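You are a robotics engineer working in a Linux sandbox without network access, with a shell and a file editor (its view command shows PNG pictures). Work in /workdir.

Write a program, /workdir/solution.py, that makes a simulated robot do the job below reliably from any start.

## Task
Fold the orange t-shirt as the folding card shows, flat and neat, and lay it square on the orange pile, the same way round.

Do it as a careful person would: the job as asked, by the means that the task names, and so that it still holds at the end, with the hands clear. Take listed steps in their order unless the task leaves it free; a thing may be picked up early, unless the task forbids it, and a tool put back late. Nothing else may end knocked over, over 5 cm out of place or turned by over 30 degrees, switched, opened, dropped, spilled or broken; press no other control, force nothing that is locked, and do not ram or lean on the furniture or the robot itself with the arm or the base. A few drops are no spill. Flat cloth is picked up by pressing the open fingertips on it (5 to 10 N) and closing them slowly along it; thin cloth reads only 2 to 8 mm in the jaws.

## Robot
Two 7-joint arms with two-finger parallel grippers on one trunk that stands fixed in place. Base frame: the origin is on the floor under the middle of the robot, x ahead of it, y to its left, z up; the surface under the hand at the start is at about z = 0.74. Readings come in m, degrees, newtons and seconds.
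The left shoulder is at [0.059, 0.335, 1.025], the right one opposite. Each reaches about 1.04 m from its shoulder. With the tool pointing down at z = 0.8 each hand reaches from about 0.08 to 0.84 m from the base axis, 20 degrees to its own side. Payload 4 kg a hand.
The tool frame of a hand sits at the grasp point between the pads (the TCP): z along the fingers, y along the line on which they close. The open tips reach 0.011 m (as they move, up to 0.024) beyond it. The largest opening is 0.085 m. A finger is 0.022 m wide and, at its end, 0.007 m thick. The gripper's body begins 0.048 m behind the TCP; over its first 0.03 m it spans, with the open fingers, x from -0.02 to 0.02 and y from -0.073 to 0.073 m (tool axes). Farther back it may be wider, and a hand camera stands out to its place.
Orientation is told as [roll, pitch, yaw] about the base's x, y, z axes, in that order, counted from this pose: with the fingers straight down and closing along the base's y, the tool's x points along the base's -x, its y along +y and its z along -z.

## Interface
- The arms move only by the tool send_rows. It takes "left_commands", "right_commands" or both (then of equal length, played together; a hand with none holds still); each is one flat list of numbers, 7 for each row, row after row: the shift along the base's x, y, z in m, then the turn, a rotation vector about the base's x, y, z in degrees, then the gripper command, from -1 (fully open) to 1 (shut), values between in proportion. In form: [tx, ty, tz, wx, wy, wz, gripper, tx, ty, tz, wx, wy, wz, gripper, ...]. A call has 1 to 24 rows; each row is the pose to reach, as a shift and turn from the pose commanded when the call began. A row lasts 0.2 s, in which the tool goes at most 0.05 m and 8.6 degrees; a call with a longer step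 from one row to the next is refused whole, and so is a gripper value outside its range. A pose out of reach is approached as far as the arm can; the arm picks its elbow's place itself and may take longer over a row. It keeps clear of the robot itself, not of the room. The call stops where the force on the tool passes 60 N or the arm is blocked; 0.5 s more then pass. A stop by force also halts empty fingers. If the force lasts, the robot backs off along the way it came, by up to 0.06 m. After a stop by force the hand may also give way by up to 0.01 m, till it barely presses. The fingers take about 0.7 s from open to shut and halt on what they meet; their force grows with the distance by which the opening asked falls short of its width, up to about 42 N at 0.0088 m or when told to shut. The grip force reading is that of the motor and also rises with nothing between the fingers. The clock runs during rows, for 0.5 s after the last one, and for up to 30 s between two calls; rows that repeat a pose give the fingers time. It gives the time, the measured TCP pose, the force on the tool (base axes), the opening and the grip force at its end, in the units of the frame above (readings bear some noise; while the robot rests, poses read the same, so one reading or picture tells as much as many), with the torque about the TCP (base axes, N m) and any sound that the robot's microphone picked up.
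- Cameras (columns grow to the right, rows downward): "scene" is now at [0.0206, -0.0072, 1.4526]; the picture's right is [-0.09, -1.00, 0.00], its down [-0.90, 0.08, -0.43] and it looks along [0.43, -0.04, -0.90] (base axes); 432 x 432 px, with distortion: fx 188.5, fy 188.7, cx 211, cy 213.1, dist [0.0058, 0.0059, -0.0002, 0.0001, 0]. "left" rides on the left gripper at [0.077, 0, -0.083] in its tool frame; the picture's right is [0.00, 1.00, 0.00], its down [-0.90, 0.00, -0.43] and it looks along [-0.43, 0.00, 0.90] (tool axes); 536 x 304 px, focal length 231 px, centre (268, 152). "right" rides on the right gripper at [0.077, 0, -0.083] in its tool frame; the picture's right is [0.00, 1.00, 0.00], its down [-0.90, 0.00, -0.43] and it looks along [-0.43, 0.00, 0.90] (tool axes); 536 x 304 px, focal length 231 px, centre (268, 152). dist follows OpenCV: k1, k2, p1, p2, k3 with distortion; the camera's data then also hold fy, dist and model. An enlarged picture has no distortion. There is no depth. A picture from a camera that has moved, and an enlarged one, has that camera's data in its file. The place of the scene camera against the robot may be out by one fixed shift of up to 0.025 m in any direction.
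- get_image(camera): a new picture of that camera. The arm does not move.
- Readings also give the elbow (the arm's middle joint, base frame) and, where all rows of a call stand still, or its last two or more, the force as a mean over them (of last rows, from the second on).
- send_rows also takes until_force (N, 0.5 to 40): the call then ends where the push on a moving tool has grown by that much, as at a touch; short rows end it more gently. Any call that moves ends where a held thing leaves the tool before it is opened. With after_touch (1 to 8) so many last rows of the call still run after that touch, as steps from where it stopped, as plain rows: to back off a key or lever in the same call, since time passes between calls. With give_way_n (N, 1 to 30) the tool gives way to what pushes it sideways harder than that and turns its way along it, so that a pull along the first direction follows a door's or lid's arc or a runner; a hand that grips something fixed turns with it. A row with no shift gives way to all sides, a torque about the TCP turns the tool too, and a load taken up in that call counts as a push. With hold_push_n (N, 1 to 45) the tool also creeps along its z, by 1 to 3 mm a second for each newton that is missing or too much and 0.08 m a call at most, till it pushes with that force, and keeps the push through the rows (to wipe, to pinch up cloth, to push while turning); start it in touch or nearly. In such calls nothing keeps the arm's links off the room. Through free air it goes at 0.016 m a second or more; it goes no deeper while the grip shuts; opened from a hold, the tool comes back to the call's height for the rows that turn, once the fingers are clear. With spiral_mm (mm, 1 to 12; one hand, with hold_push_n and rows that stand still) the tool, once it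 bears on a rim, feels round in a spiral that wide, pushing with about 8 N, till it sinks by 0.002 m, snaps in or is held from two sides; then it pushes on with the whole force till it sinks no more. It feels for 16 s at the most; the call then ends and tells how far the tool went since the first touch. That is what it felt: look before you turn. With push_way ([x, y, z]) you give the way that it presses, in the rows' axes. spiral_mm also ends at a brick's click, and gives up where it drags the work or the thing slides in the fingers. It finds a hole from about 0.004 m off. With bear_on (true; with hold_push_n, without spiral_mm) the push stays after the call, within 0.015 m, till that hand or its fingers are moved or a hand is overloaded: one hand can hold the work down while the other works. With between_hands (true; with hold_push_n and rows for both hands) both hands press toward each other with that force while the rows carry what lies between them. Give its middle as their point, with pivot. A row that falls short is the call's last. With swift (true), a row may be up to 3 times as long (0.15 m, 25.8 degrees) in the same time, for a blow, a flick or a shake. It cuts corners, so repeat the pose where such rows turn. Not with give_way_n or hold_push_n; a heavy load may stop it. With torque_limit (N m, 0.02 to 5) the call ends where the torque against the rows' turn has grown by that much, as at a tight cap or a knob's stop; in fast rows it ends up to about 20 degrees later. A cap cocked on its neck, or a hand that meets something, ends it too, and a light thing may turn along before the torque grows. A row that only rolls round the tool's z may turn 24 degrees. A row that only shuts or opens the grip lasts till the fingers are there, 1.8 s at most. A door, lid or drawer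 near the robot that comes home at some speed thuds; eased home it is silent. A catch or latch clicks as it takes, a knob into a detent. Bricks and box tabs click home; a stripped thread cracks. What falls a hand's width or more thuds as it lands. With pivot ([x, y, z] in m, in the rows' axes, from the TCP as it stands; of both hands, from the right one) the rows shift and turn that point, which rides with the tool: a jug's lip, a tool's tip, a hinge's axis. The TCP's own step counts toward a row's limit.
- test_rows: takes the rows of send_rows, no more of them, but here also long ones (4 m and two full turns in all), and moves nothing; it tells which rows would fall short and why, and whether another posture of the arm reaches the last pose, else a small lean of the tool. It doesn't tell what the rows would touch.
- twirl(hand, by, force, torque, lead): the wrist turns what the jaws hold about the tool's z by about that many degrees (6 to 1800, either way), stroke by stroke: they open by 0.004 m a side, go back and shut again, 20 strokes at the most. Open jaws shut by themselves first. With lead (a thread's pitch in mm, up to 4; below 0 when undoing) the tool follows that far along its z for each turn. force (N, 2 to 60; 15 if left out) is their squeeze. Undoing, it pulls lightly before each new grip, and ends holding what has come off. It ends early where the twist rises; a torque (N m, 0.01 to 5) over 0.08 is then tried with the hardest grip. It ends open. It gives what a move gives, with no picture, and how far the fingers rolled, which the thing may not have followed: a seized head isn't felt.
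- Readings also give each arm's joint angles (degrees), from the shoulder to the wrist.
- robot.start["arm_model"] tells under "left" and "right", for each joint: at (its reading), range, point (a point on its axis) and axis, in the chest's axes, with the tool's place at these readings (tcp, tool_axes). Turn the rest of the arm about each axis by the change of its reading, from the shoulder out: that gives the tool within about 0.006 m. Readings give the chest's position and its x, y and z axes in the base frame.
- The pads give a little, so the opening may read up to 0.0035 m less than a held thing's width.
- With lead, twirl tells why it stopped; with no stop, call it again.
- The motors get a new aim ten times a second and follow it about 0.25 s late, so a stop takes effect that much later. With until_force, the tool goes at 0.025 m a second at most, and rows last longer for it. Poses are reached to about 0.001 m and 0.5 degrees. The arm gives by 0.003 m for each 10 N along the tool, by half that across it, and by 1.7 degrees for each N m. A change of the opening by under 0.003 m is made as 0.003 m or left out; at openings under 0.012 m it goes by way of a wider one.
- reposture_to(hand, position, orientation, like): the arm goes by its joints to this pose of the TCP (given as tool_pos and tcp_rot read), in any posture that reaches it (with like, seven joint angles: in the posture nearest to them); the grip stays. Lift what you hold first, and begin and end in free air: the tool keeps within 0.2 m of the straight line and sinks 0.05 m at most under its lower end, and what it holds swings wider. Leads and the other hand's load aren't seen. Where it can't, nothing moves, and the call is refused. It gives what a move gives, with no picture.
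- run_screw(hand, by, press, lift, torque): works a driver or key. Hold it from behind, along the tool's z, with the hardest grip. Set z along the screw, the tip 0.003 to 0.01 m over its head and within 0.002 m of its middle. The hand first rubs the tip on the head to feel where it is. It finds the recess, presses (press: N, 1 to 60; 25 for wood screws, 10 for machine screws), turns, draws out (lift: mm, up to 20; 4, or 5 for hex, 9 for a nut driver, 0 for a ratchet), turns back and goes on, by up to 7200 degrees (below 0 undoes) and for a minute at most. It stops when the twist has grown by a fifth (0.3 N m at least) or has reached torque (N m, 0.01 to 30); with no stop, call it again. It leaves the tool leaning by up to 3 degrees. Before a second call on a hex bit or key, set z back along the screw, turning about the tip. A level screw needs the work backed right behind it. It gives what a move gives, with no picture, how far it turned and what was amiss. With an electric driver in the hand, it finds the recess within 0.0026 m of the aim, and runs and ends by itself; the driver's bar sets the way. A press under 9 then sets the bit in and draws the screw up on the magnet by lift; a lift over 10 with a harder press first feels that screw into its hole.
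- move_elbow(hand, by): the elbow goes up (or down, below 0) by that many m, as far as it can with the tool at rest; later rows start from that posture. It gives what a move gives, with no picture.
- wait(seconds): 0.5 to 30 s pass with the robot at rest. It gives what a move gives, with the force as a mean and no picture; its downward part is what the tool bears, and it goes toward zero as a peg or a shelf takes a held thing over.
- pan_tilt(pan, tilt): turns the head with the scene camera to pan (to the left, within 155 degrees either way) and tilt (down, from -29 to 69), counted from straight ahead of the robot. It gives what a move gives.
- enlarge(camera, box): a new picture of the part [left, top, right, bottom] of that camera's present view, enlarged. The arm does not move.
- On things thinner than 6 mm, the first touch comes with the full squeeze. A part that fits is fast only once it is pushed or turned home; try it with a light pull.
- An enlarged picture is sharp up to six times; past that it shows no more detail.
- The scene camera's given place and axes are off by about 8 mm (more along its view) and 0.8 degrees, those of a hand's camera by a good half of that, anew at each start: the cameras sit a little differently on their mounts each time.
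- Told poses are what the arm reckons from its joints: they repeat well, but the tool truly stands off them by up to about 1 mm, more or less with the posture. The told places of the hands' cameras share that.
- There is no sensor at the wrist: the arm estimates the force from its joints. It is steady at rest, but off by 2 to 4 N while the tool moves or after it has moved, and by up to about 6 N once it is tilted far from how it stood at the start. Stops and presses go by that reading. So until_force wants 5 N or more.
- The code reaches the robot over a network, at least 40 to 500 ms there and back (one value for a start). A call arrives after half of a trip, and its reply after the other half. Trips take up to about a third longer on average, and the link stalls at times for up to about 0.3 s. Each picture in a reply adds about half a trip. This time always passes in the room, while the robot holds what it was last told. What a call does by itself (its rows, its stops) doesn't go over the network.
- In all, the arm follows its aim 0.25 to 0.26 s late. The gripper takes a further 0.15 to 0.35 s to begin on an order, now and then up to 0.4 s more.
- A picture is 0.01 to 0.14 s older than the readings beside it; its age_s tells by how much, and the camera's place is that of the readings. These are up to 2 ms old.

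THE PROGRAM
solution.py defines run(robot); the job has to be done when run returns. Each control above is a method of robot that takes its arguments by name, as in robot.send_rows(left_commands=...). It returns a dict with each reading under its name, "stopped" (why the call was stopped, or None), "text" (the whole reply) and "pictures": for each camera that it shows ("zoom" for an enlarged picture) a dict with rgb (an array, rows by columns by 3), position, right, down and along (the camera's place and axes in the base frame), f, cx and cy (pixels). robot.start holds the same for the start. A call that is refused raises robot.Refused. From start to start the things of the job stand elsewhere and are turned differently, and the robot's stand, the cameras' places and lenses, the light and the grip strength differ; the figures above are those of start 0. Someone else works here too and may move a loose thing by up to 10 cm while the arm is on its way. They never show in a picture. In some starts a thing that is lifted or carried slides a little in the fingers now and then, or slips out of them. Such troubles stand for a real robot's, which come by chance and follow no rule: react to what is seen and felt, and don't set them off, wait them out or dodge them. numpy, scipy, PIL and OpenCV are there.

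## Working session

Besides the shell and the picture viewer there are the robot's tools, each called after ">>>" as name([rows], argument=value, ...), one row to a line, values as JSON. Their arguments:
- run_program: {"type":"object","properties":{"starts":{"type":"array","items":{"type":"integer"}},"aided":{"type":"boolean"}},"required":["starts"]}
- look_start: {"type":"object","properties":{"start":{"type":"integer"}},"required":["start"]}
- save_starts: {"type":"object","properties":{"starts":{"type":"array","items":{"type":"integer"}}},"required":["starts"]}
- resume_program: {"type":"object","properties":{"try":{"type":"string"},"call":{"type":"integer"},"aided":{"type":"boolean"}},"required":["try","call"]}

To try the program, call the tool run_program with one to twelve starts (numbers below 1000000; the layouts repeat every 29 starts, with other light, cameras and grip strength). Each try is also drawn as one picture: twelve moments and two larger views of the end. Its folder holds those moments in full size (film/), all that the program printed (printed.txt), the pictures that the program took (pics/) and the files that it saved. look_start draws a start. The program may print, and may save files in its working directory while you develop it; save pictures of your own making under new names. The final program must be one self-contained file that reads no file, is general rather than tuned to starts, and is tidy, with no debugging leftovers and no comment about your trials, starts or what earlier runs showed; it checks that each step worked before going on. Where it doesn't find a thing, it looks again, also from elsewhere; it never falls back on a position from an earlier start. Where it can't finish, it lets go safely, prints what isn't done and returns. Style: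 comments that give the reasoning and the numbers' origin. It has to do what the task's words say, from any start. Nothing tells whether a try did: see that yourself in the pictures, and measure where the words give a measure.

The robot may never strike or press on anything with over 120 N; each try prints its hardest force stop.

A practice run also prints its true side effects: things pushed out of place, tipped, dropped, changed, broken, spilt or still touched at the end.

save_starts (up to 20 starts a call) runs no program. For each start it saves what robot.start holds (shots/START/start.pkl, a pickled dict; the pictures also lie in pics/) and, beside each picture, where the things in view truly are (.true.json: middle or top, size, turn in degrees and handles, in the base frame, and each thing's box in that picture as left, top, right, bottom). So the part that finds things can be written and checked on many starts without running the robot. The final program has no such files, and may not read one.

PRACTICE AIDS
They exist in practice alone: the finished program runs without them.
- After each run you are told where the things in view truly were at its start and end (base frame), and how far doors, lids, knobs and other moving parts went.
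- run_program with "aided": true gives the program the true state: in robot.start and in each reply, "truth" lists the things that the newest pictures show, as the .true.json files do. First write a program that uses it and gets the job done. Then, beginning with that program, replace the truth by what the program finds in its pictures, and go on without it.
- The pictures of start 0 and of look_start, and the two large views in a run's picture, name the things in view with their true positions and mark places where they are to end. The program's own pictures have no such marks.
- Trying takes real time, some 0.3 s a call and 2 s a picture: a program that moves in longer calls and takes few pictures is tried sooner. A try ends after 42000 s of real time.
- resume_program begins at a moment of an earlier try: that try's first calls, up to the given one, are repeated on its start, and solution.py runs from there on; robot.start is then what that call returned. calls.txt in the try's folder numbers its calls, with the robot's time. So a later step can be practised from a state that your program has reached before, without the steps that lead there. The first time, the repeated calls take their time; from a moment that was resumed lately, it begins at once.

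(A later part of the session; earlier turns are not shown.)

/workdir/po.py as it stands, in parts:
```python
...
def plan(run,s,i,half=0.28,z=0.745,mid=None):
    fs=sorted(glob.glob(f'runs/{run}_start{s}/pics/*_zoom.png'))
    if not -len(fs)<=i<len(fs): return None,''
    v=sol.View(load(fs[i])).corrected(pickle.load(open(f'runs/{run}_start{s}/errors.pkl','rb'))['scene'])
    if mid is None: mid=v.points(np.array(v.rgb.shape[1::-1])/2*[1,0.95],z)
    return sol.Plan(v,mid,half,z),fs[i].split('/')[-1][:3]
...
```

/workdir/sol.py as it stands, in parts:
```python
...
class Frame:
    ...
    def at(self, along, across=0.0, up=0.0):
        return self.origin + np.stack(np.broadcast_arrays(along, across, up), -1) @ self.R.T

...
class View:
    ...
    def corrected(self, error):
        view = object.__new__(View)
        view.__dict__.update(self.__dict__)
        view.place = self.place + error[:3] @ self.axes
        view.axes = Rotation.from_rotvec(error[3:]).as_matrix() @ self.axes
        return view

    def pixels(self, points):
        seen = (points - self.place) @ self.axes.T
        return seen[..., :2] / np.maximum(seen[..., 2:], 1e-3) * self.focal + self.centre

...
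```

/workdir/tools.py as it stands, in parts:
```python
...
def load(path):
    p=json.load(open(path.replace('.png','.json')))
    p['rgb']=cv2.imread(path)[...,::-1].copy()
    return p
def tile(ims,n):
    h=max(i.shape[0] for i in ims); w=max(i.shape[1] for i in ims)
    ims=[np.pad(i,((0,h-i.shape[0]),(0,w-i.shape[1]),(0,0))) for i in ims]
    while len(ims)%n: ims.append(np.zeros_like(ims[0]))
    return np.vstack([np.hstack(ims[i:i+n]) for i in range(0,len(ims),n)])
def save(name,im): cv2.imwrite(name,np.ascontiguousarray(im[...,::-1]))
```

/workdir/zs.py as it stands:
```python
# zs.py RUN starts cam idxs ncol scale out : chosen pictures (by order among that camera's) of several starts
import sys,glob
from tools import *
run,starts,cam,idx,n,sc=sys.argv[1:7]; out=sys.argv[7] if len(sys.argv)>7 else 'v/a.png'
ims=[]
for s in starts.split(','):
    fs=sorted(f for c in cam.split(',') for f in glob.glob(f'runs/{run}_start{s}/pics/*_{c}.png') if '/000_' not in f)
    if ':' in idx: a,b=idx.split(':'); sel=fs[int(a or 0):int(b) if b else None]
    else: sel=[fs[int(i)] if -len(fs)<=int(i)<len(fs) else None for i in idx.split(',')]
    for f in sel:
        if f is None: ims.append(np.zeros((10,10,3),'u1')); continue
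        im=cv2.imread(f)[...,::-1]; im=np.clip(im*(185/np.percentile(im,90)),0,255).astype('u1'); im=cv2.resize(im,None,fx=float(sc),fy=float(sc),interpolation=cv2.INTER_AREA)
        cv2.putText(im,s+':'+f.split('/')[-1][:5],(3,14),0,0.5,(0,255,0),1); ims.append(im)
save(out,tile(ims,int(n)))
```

View /workdir/v/a.png

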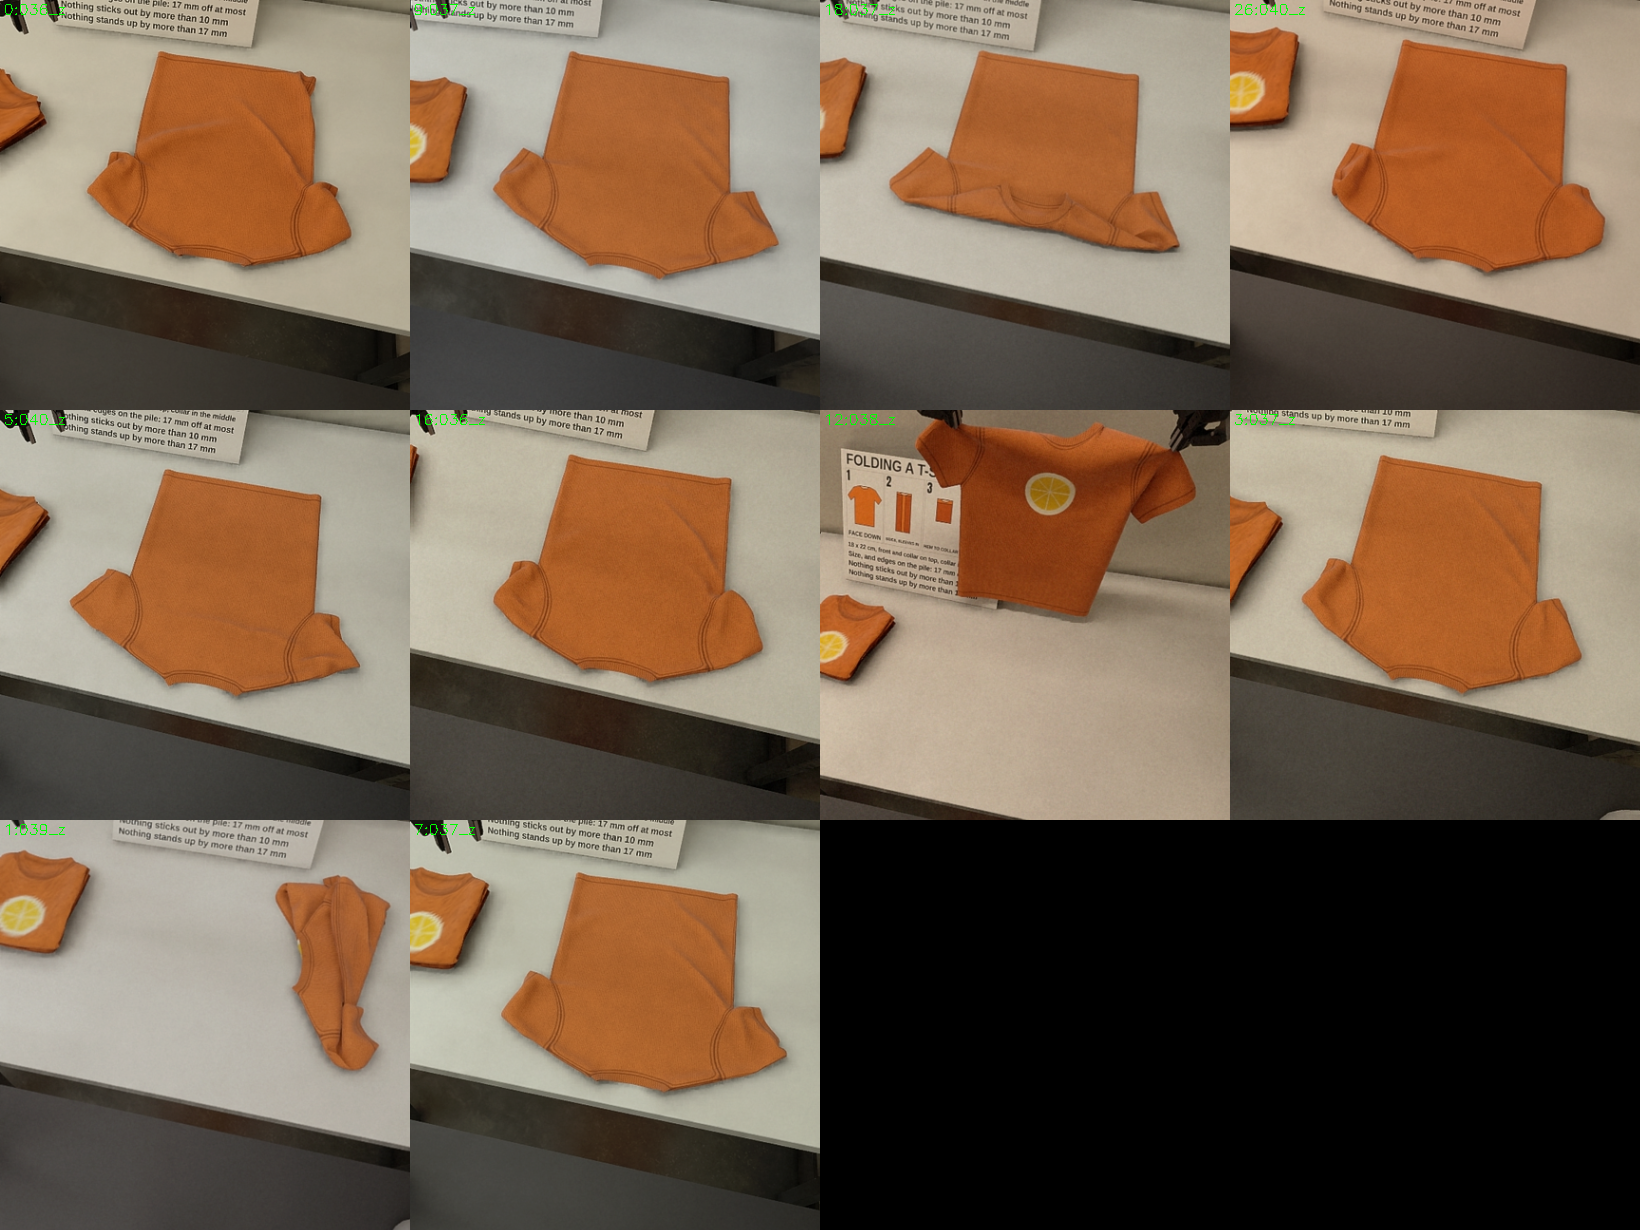

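```bash
cd /workdir && python3 po.py 011 0,9,26,5,16,12,3,7 -1 4 0.9 0.25; cp v/a.png v/b.png; python3 zs.py 011 0,9,5,16,3,1 left,right 6,7,8,9 4 0.8; grep -i -c "slip\|left the" runs/011_start1/calls.txt; sed -n 19,27p runs/011_start1/calls.txt | cut -c1-200
```

```text
0
19 33.8 s send_rows
20 34.0 s get_image
21 34.2 s get_image
22 38.9 s send_rows
23 39.0 s enlarge
24 43.7 s send_rows
25 43.8 s get_image
26 44.0 s get_image
27 46.2 s send_rows
```

View /workdir/v/b.png

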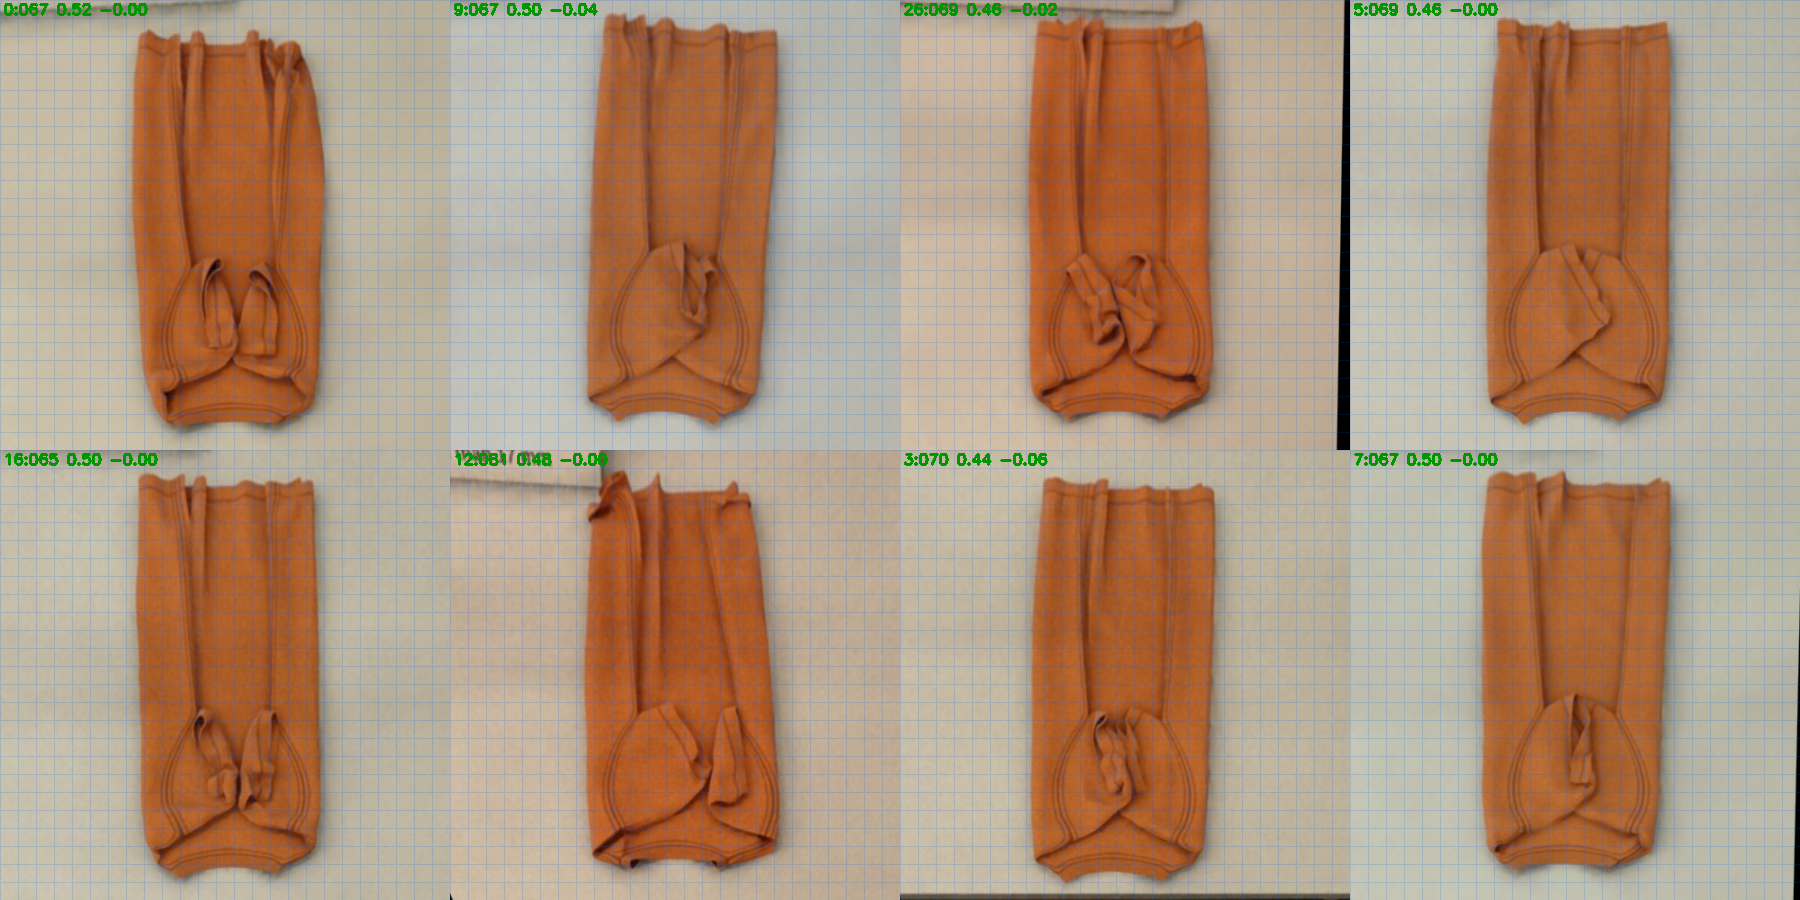

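View /workdir/v/a.png

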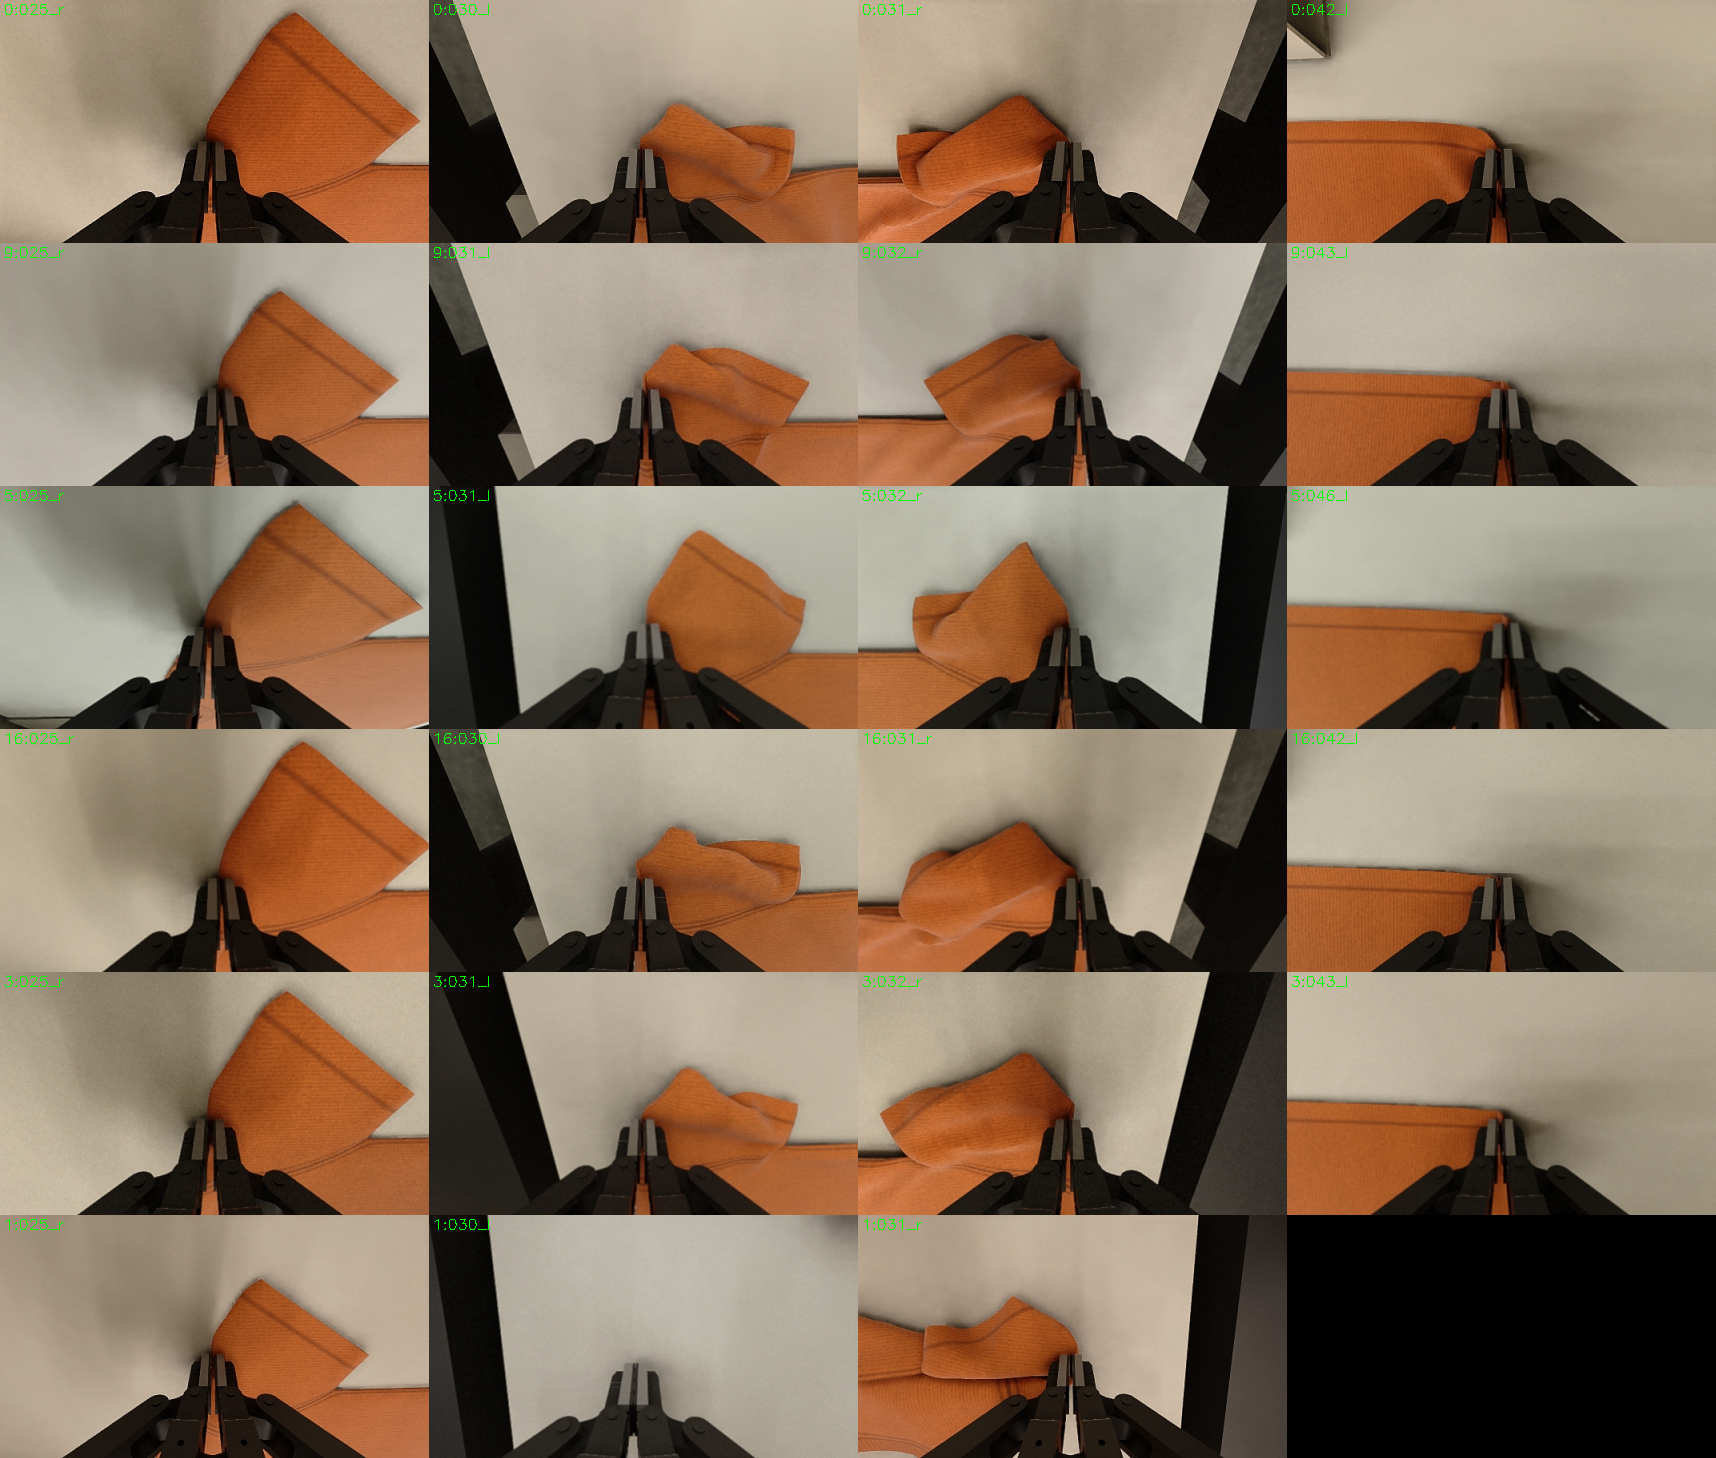

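```bash
cd /workdir && python3 zs.py 010 0,5,12 zoom -5,-4,-3,-2 4 0.85 v/b.png; python3 zs.py 010 0,5,12,3 left,right -4,-3,-1 3 0.9
```

```text
(no output)
```

View /workdir/v/b.png

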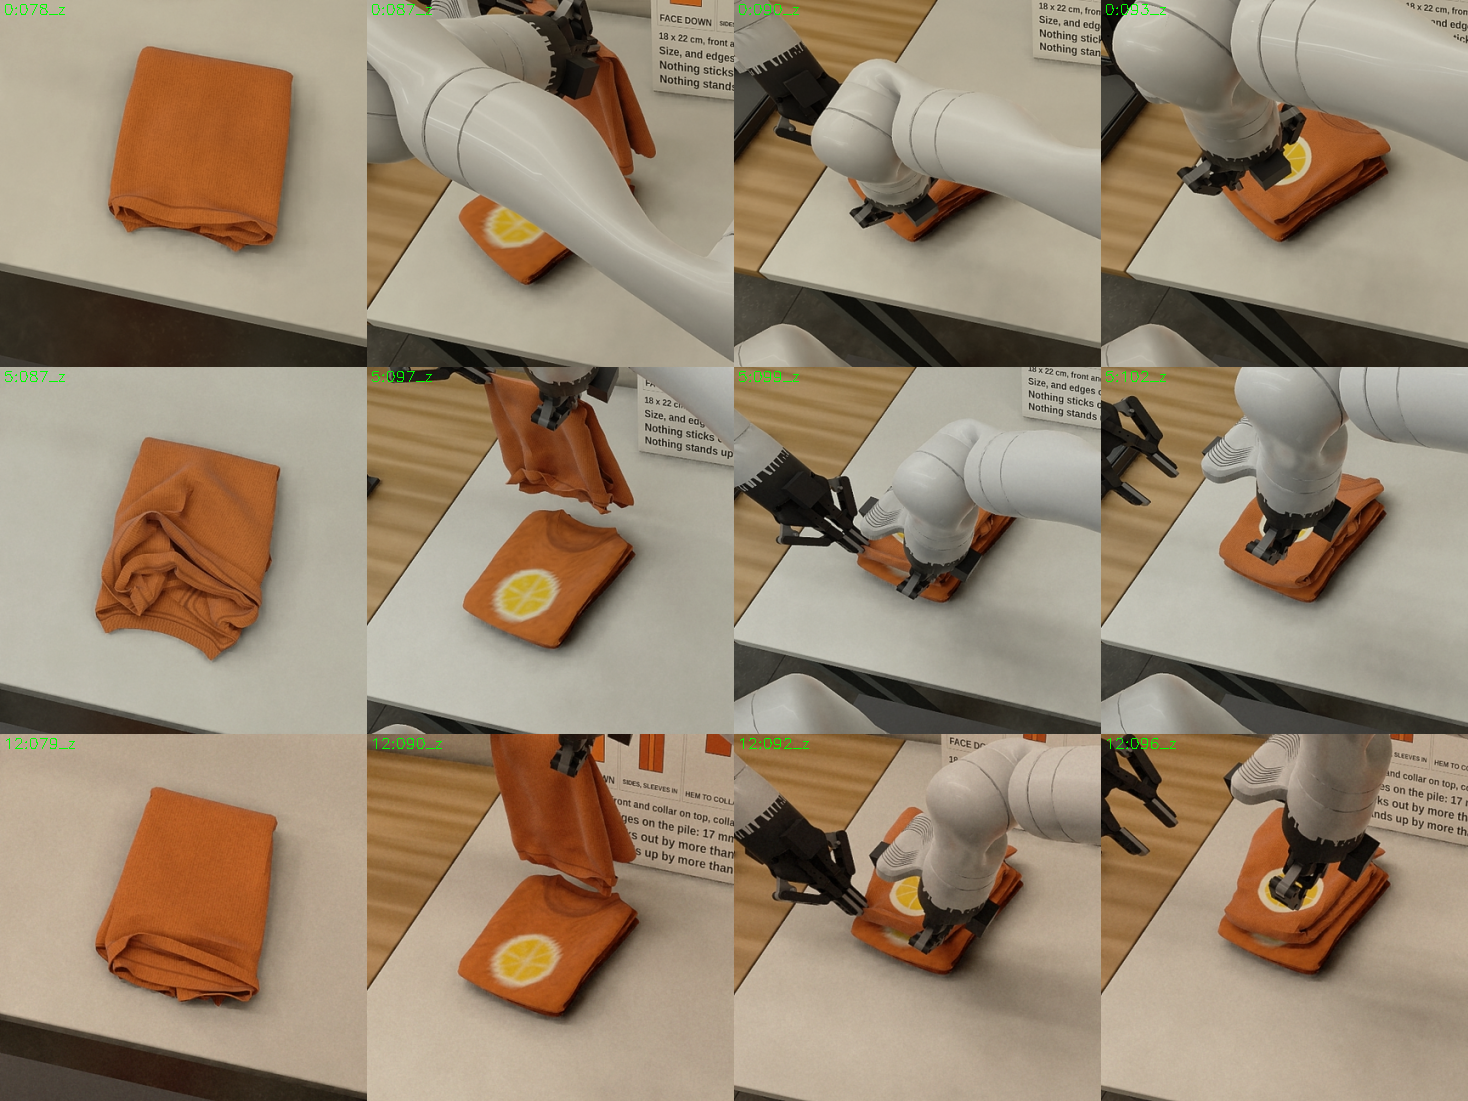

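View /workdir/v/a.png

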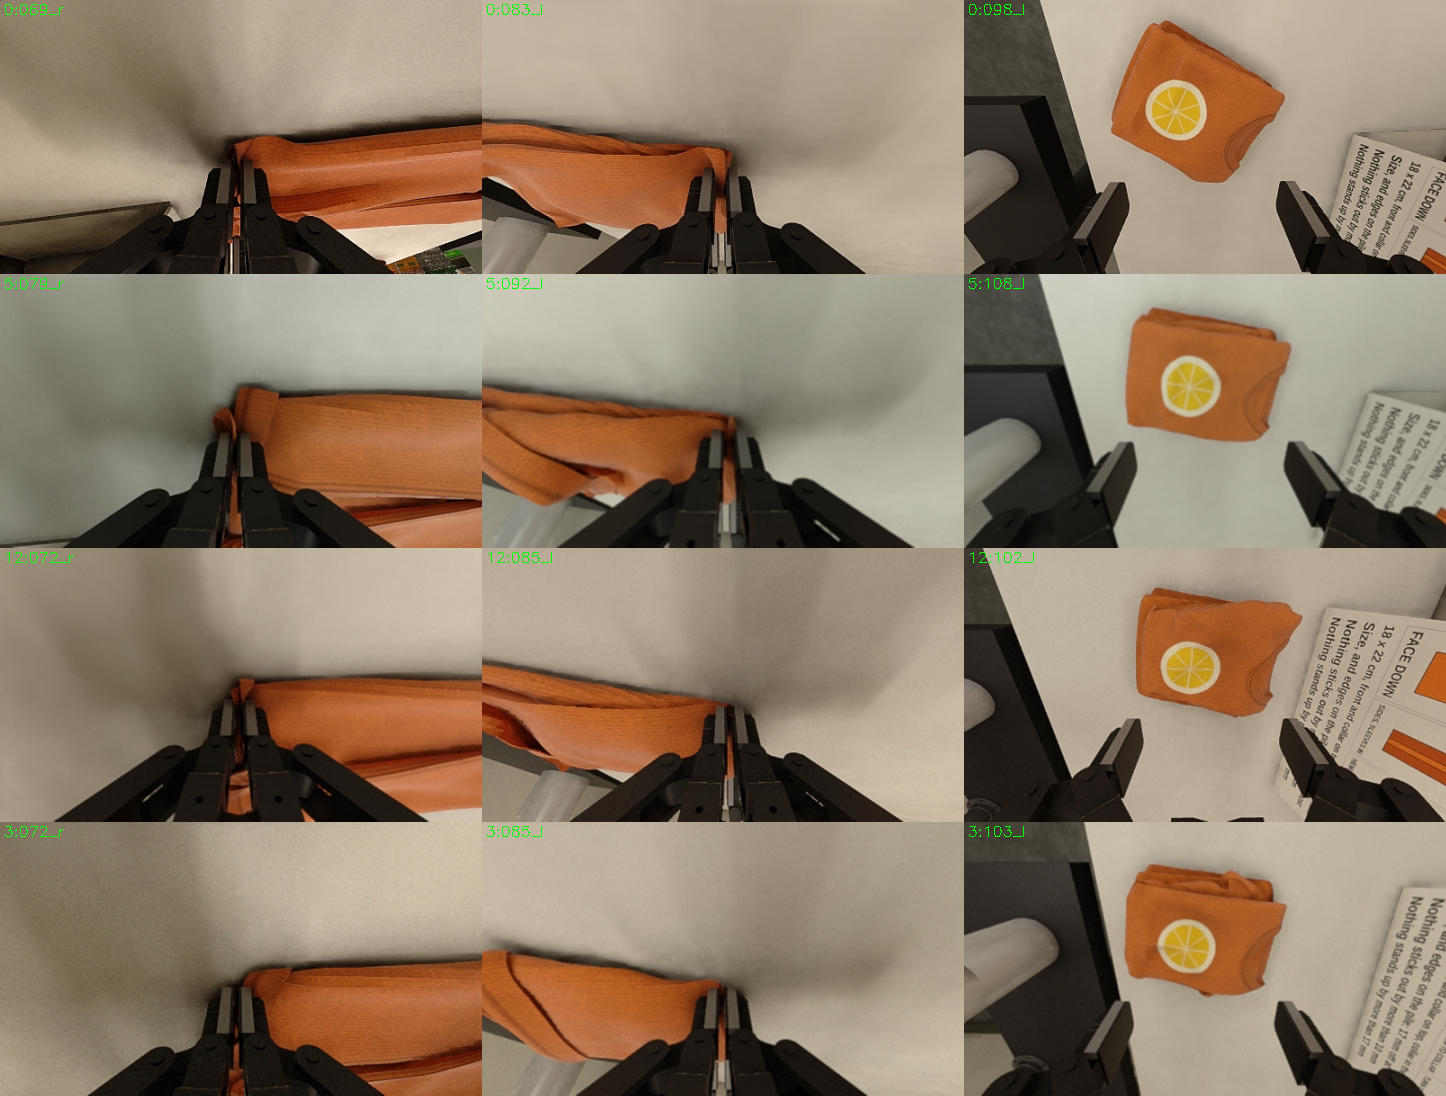

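```bash
cd /workdir && cat > fin.py <<'E'
# fin.py RUN starts ncol [idx]: last left-hand picture as a plan in the pile's frame; green: pile outline, thin: +-17 mm
import sys,glob,pickle,re
from tools import *
import sol
run,starts,n=sys.argv[1:4]; idxs=[int(i) for i in (sys.argv[4] if len(sys.argv)>4 else '-1').split(',')]; ims=[]
for s in starts.split(','):
  for idx in idxs:
    E=pickle.load(open(f'runs/{run}_start{s}/errors.pkl','rb'))
    T=json.load(open(f'shots/{int(s)%29}/pics/000_scene.true.json'))['things']; t=max([t for t in T if t['name'].startswith('folded')],key=lambda t:t['centre'][2])
    F=sol.Frame([*t['centre'][:2],0.807],t['yaw']+90)
    v=sol.View(load(sorted(glob.glob(f'runs/{run}_start{s}/pics/*_left.png'))[idx])).corrected(E['left'])
    k=1250; a,c=np.meshgrid(np.arange(0.17,-0.17,-1/k),np.arange(0.15,-0.15,-1/k),indexing='ij')
    im=cv2.remap(v.rgb,v.pixels(F.at(a,c)).astype('f4'),None,cv2.INTER_CUBIC); im=np.clip(im*(200/np.percentile(im,88)),0,255).astype('u1')
    for d,col in ((0,(0,200,0)),(0.017,(90,90,255)),(-0.017,(90,90,255))):
        g=im.copy(); cv2.rectangle(g,(int((0.15-0.0945-d)*k),int((0.17-0.1145-d)*k)),(int((0.15+0.0945+d)*k),int((0.17+0.1145+d)*k)),col,1); im=cv2.addWeighted(im,0.5,g,0.5,0)
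    cv2.putText(im,s,(3,16),0,0.6,(0,150,0),2); ims.append(im)
save('v/a.png',tile(ims,int(n)))
E
python3 fin.py 010 0,5,3,12,16 5
```

```text
(no output)
```

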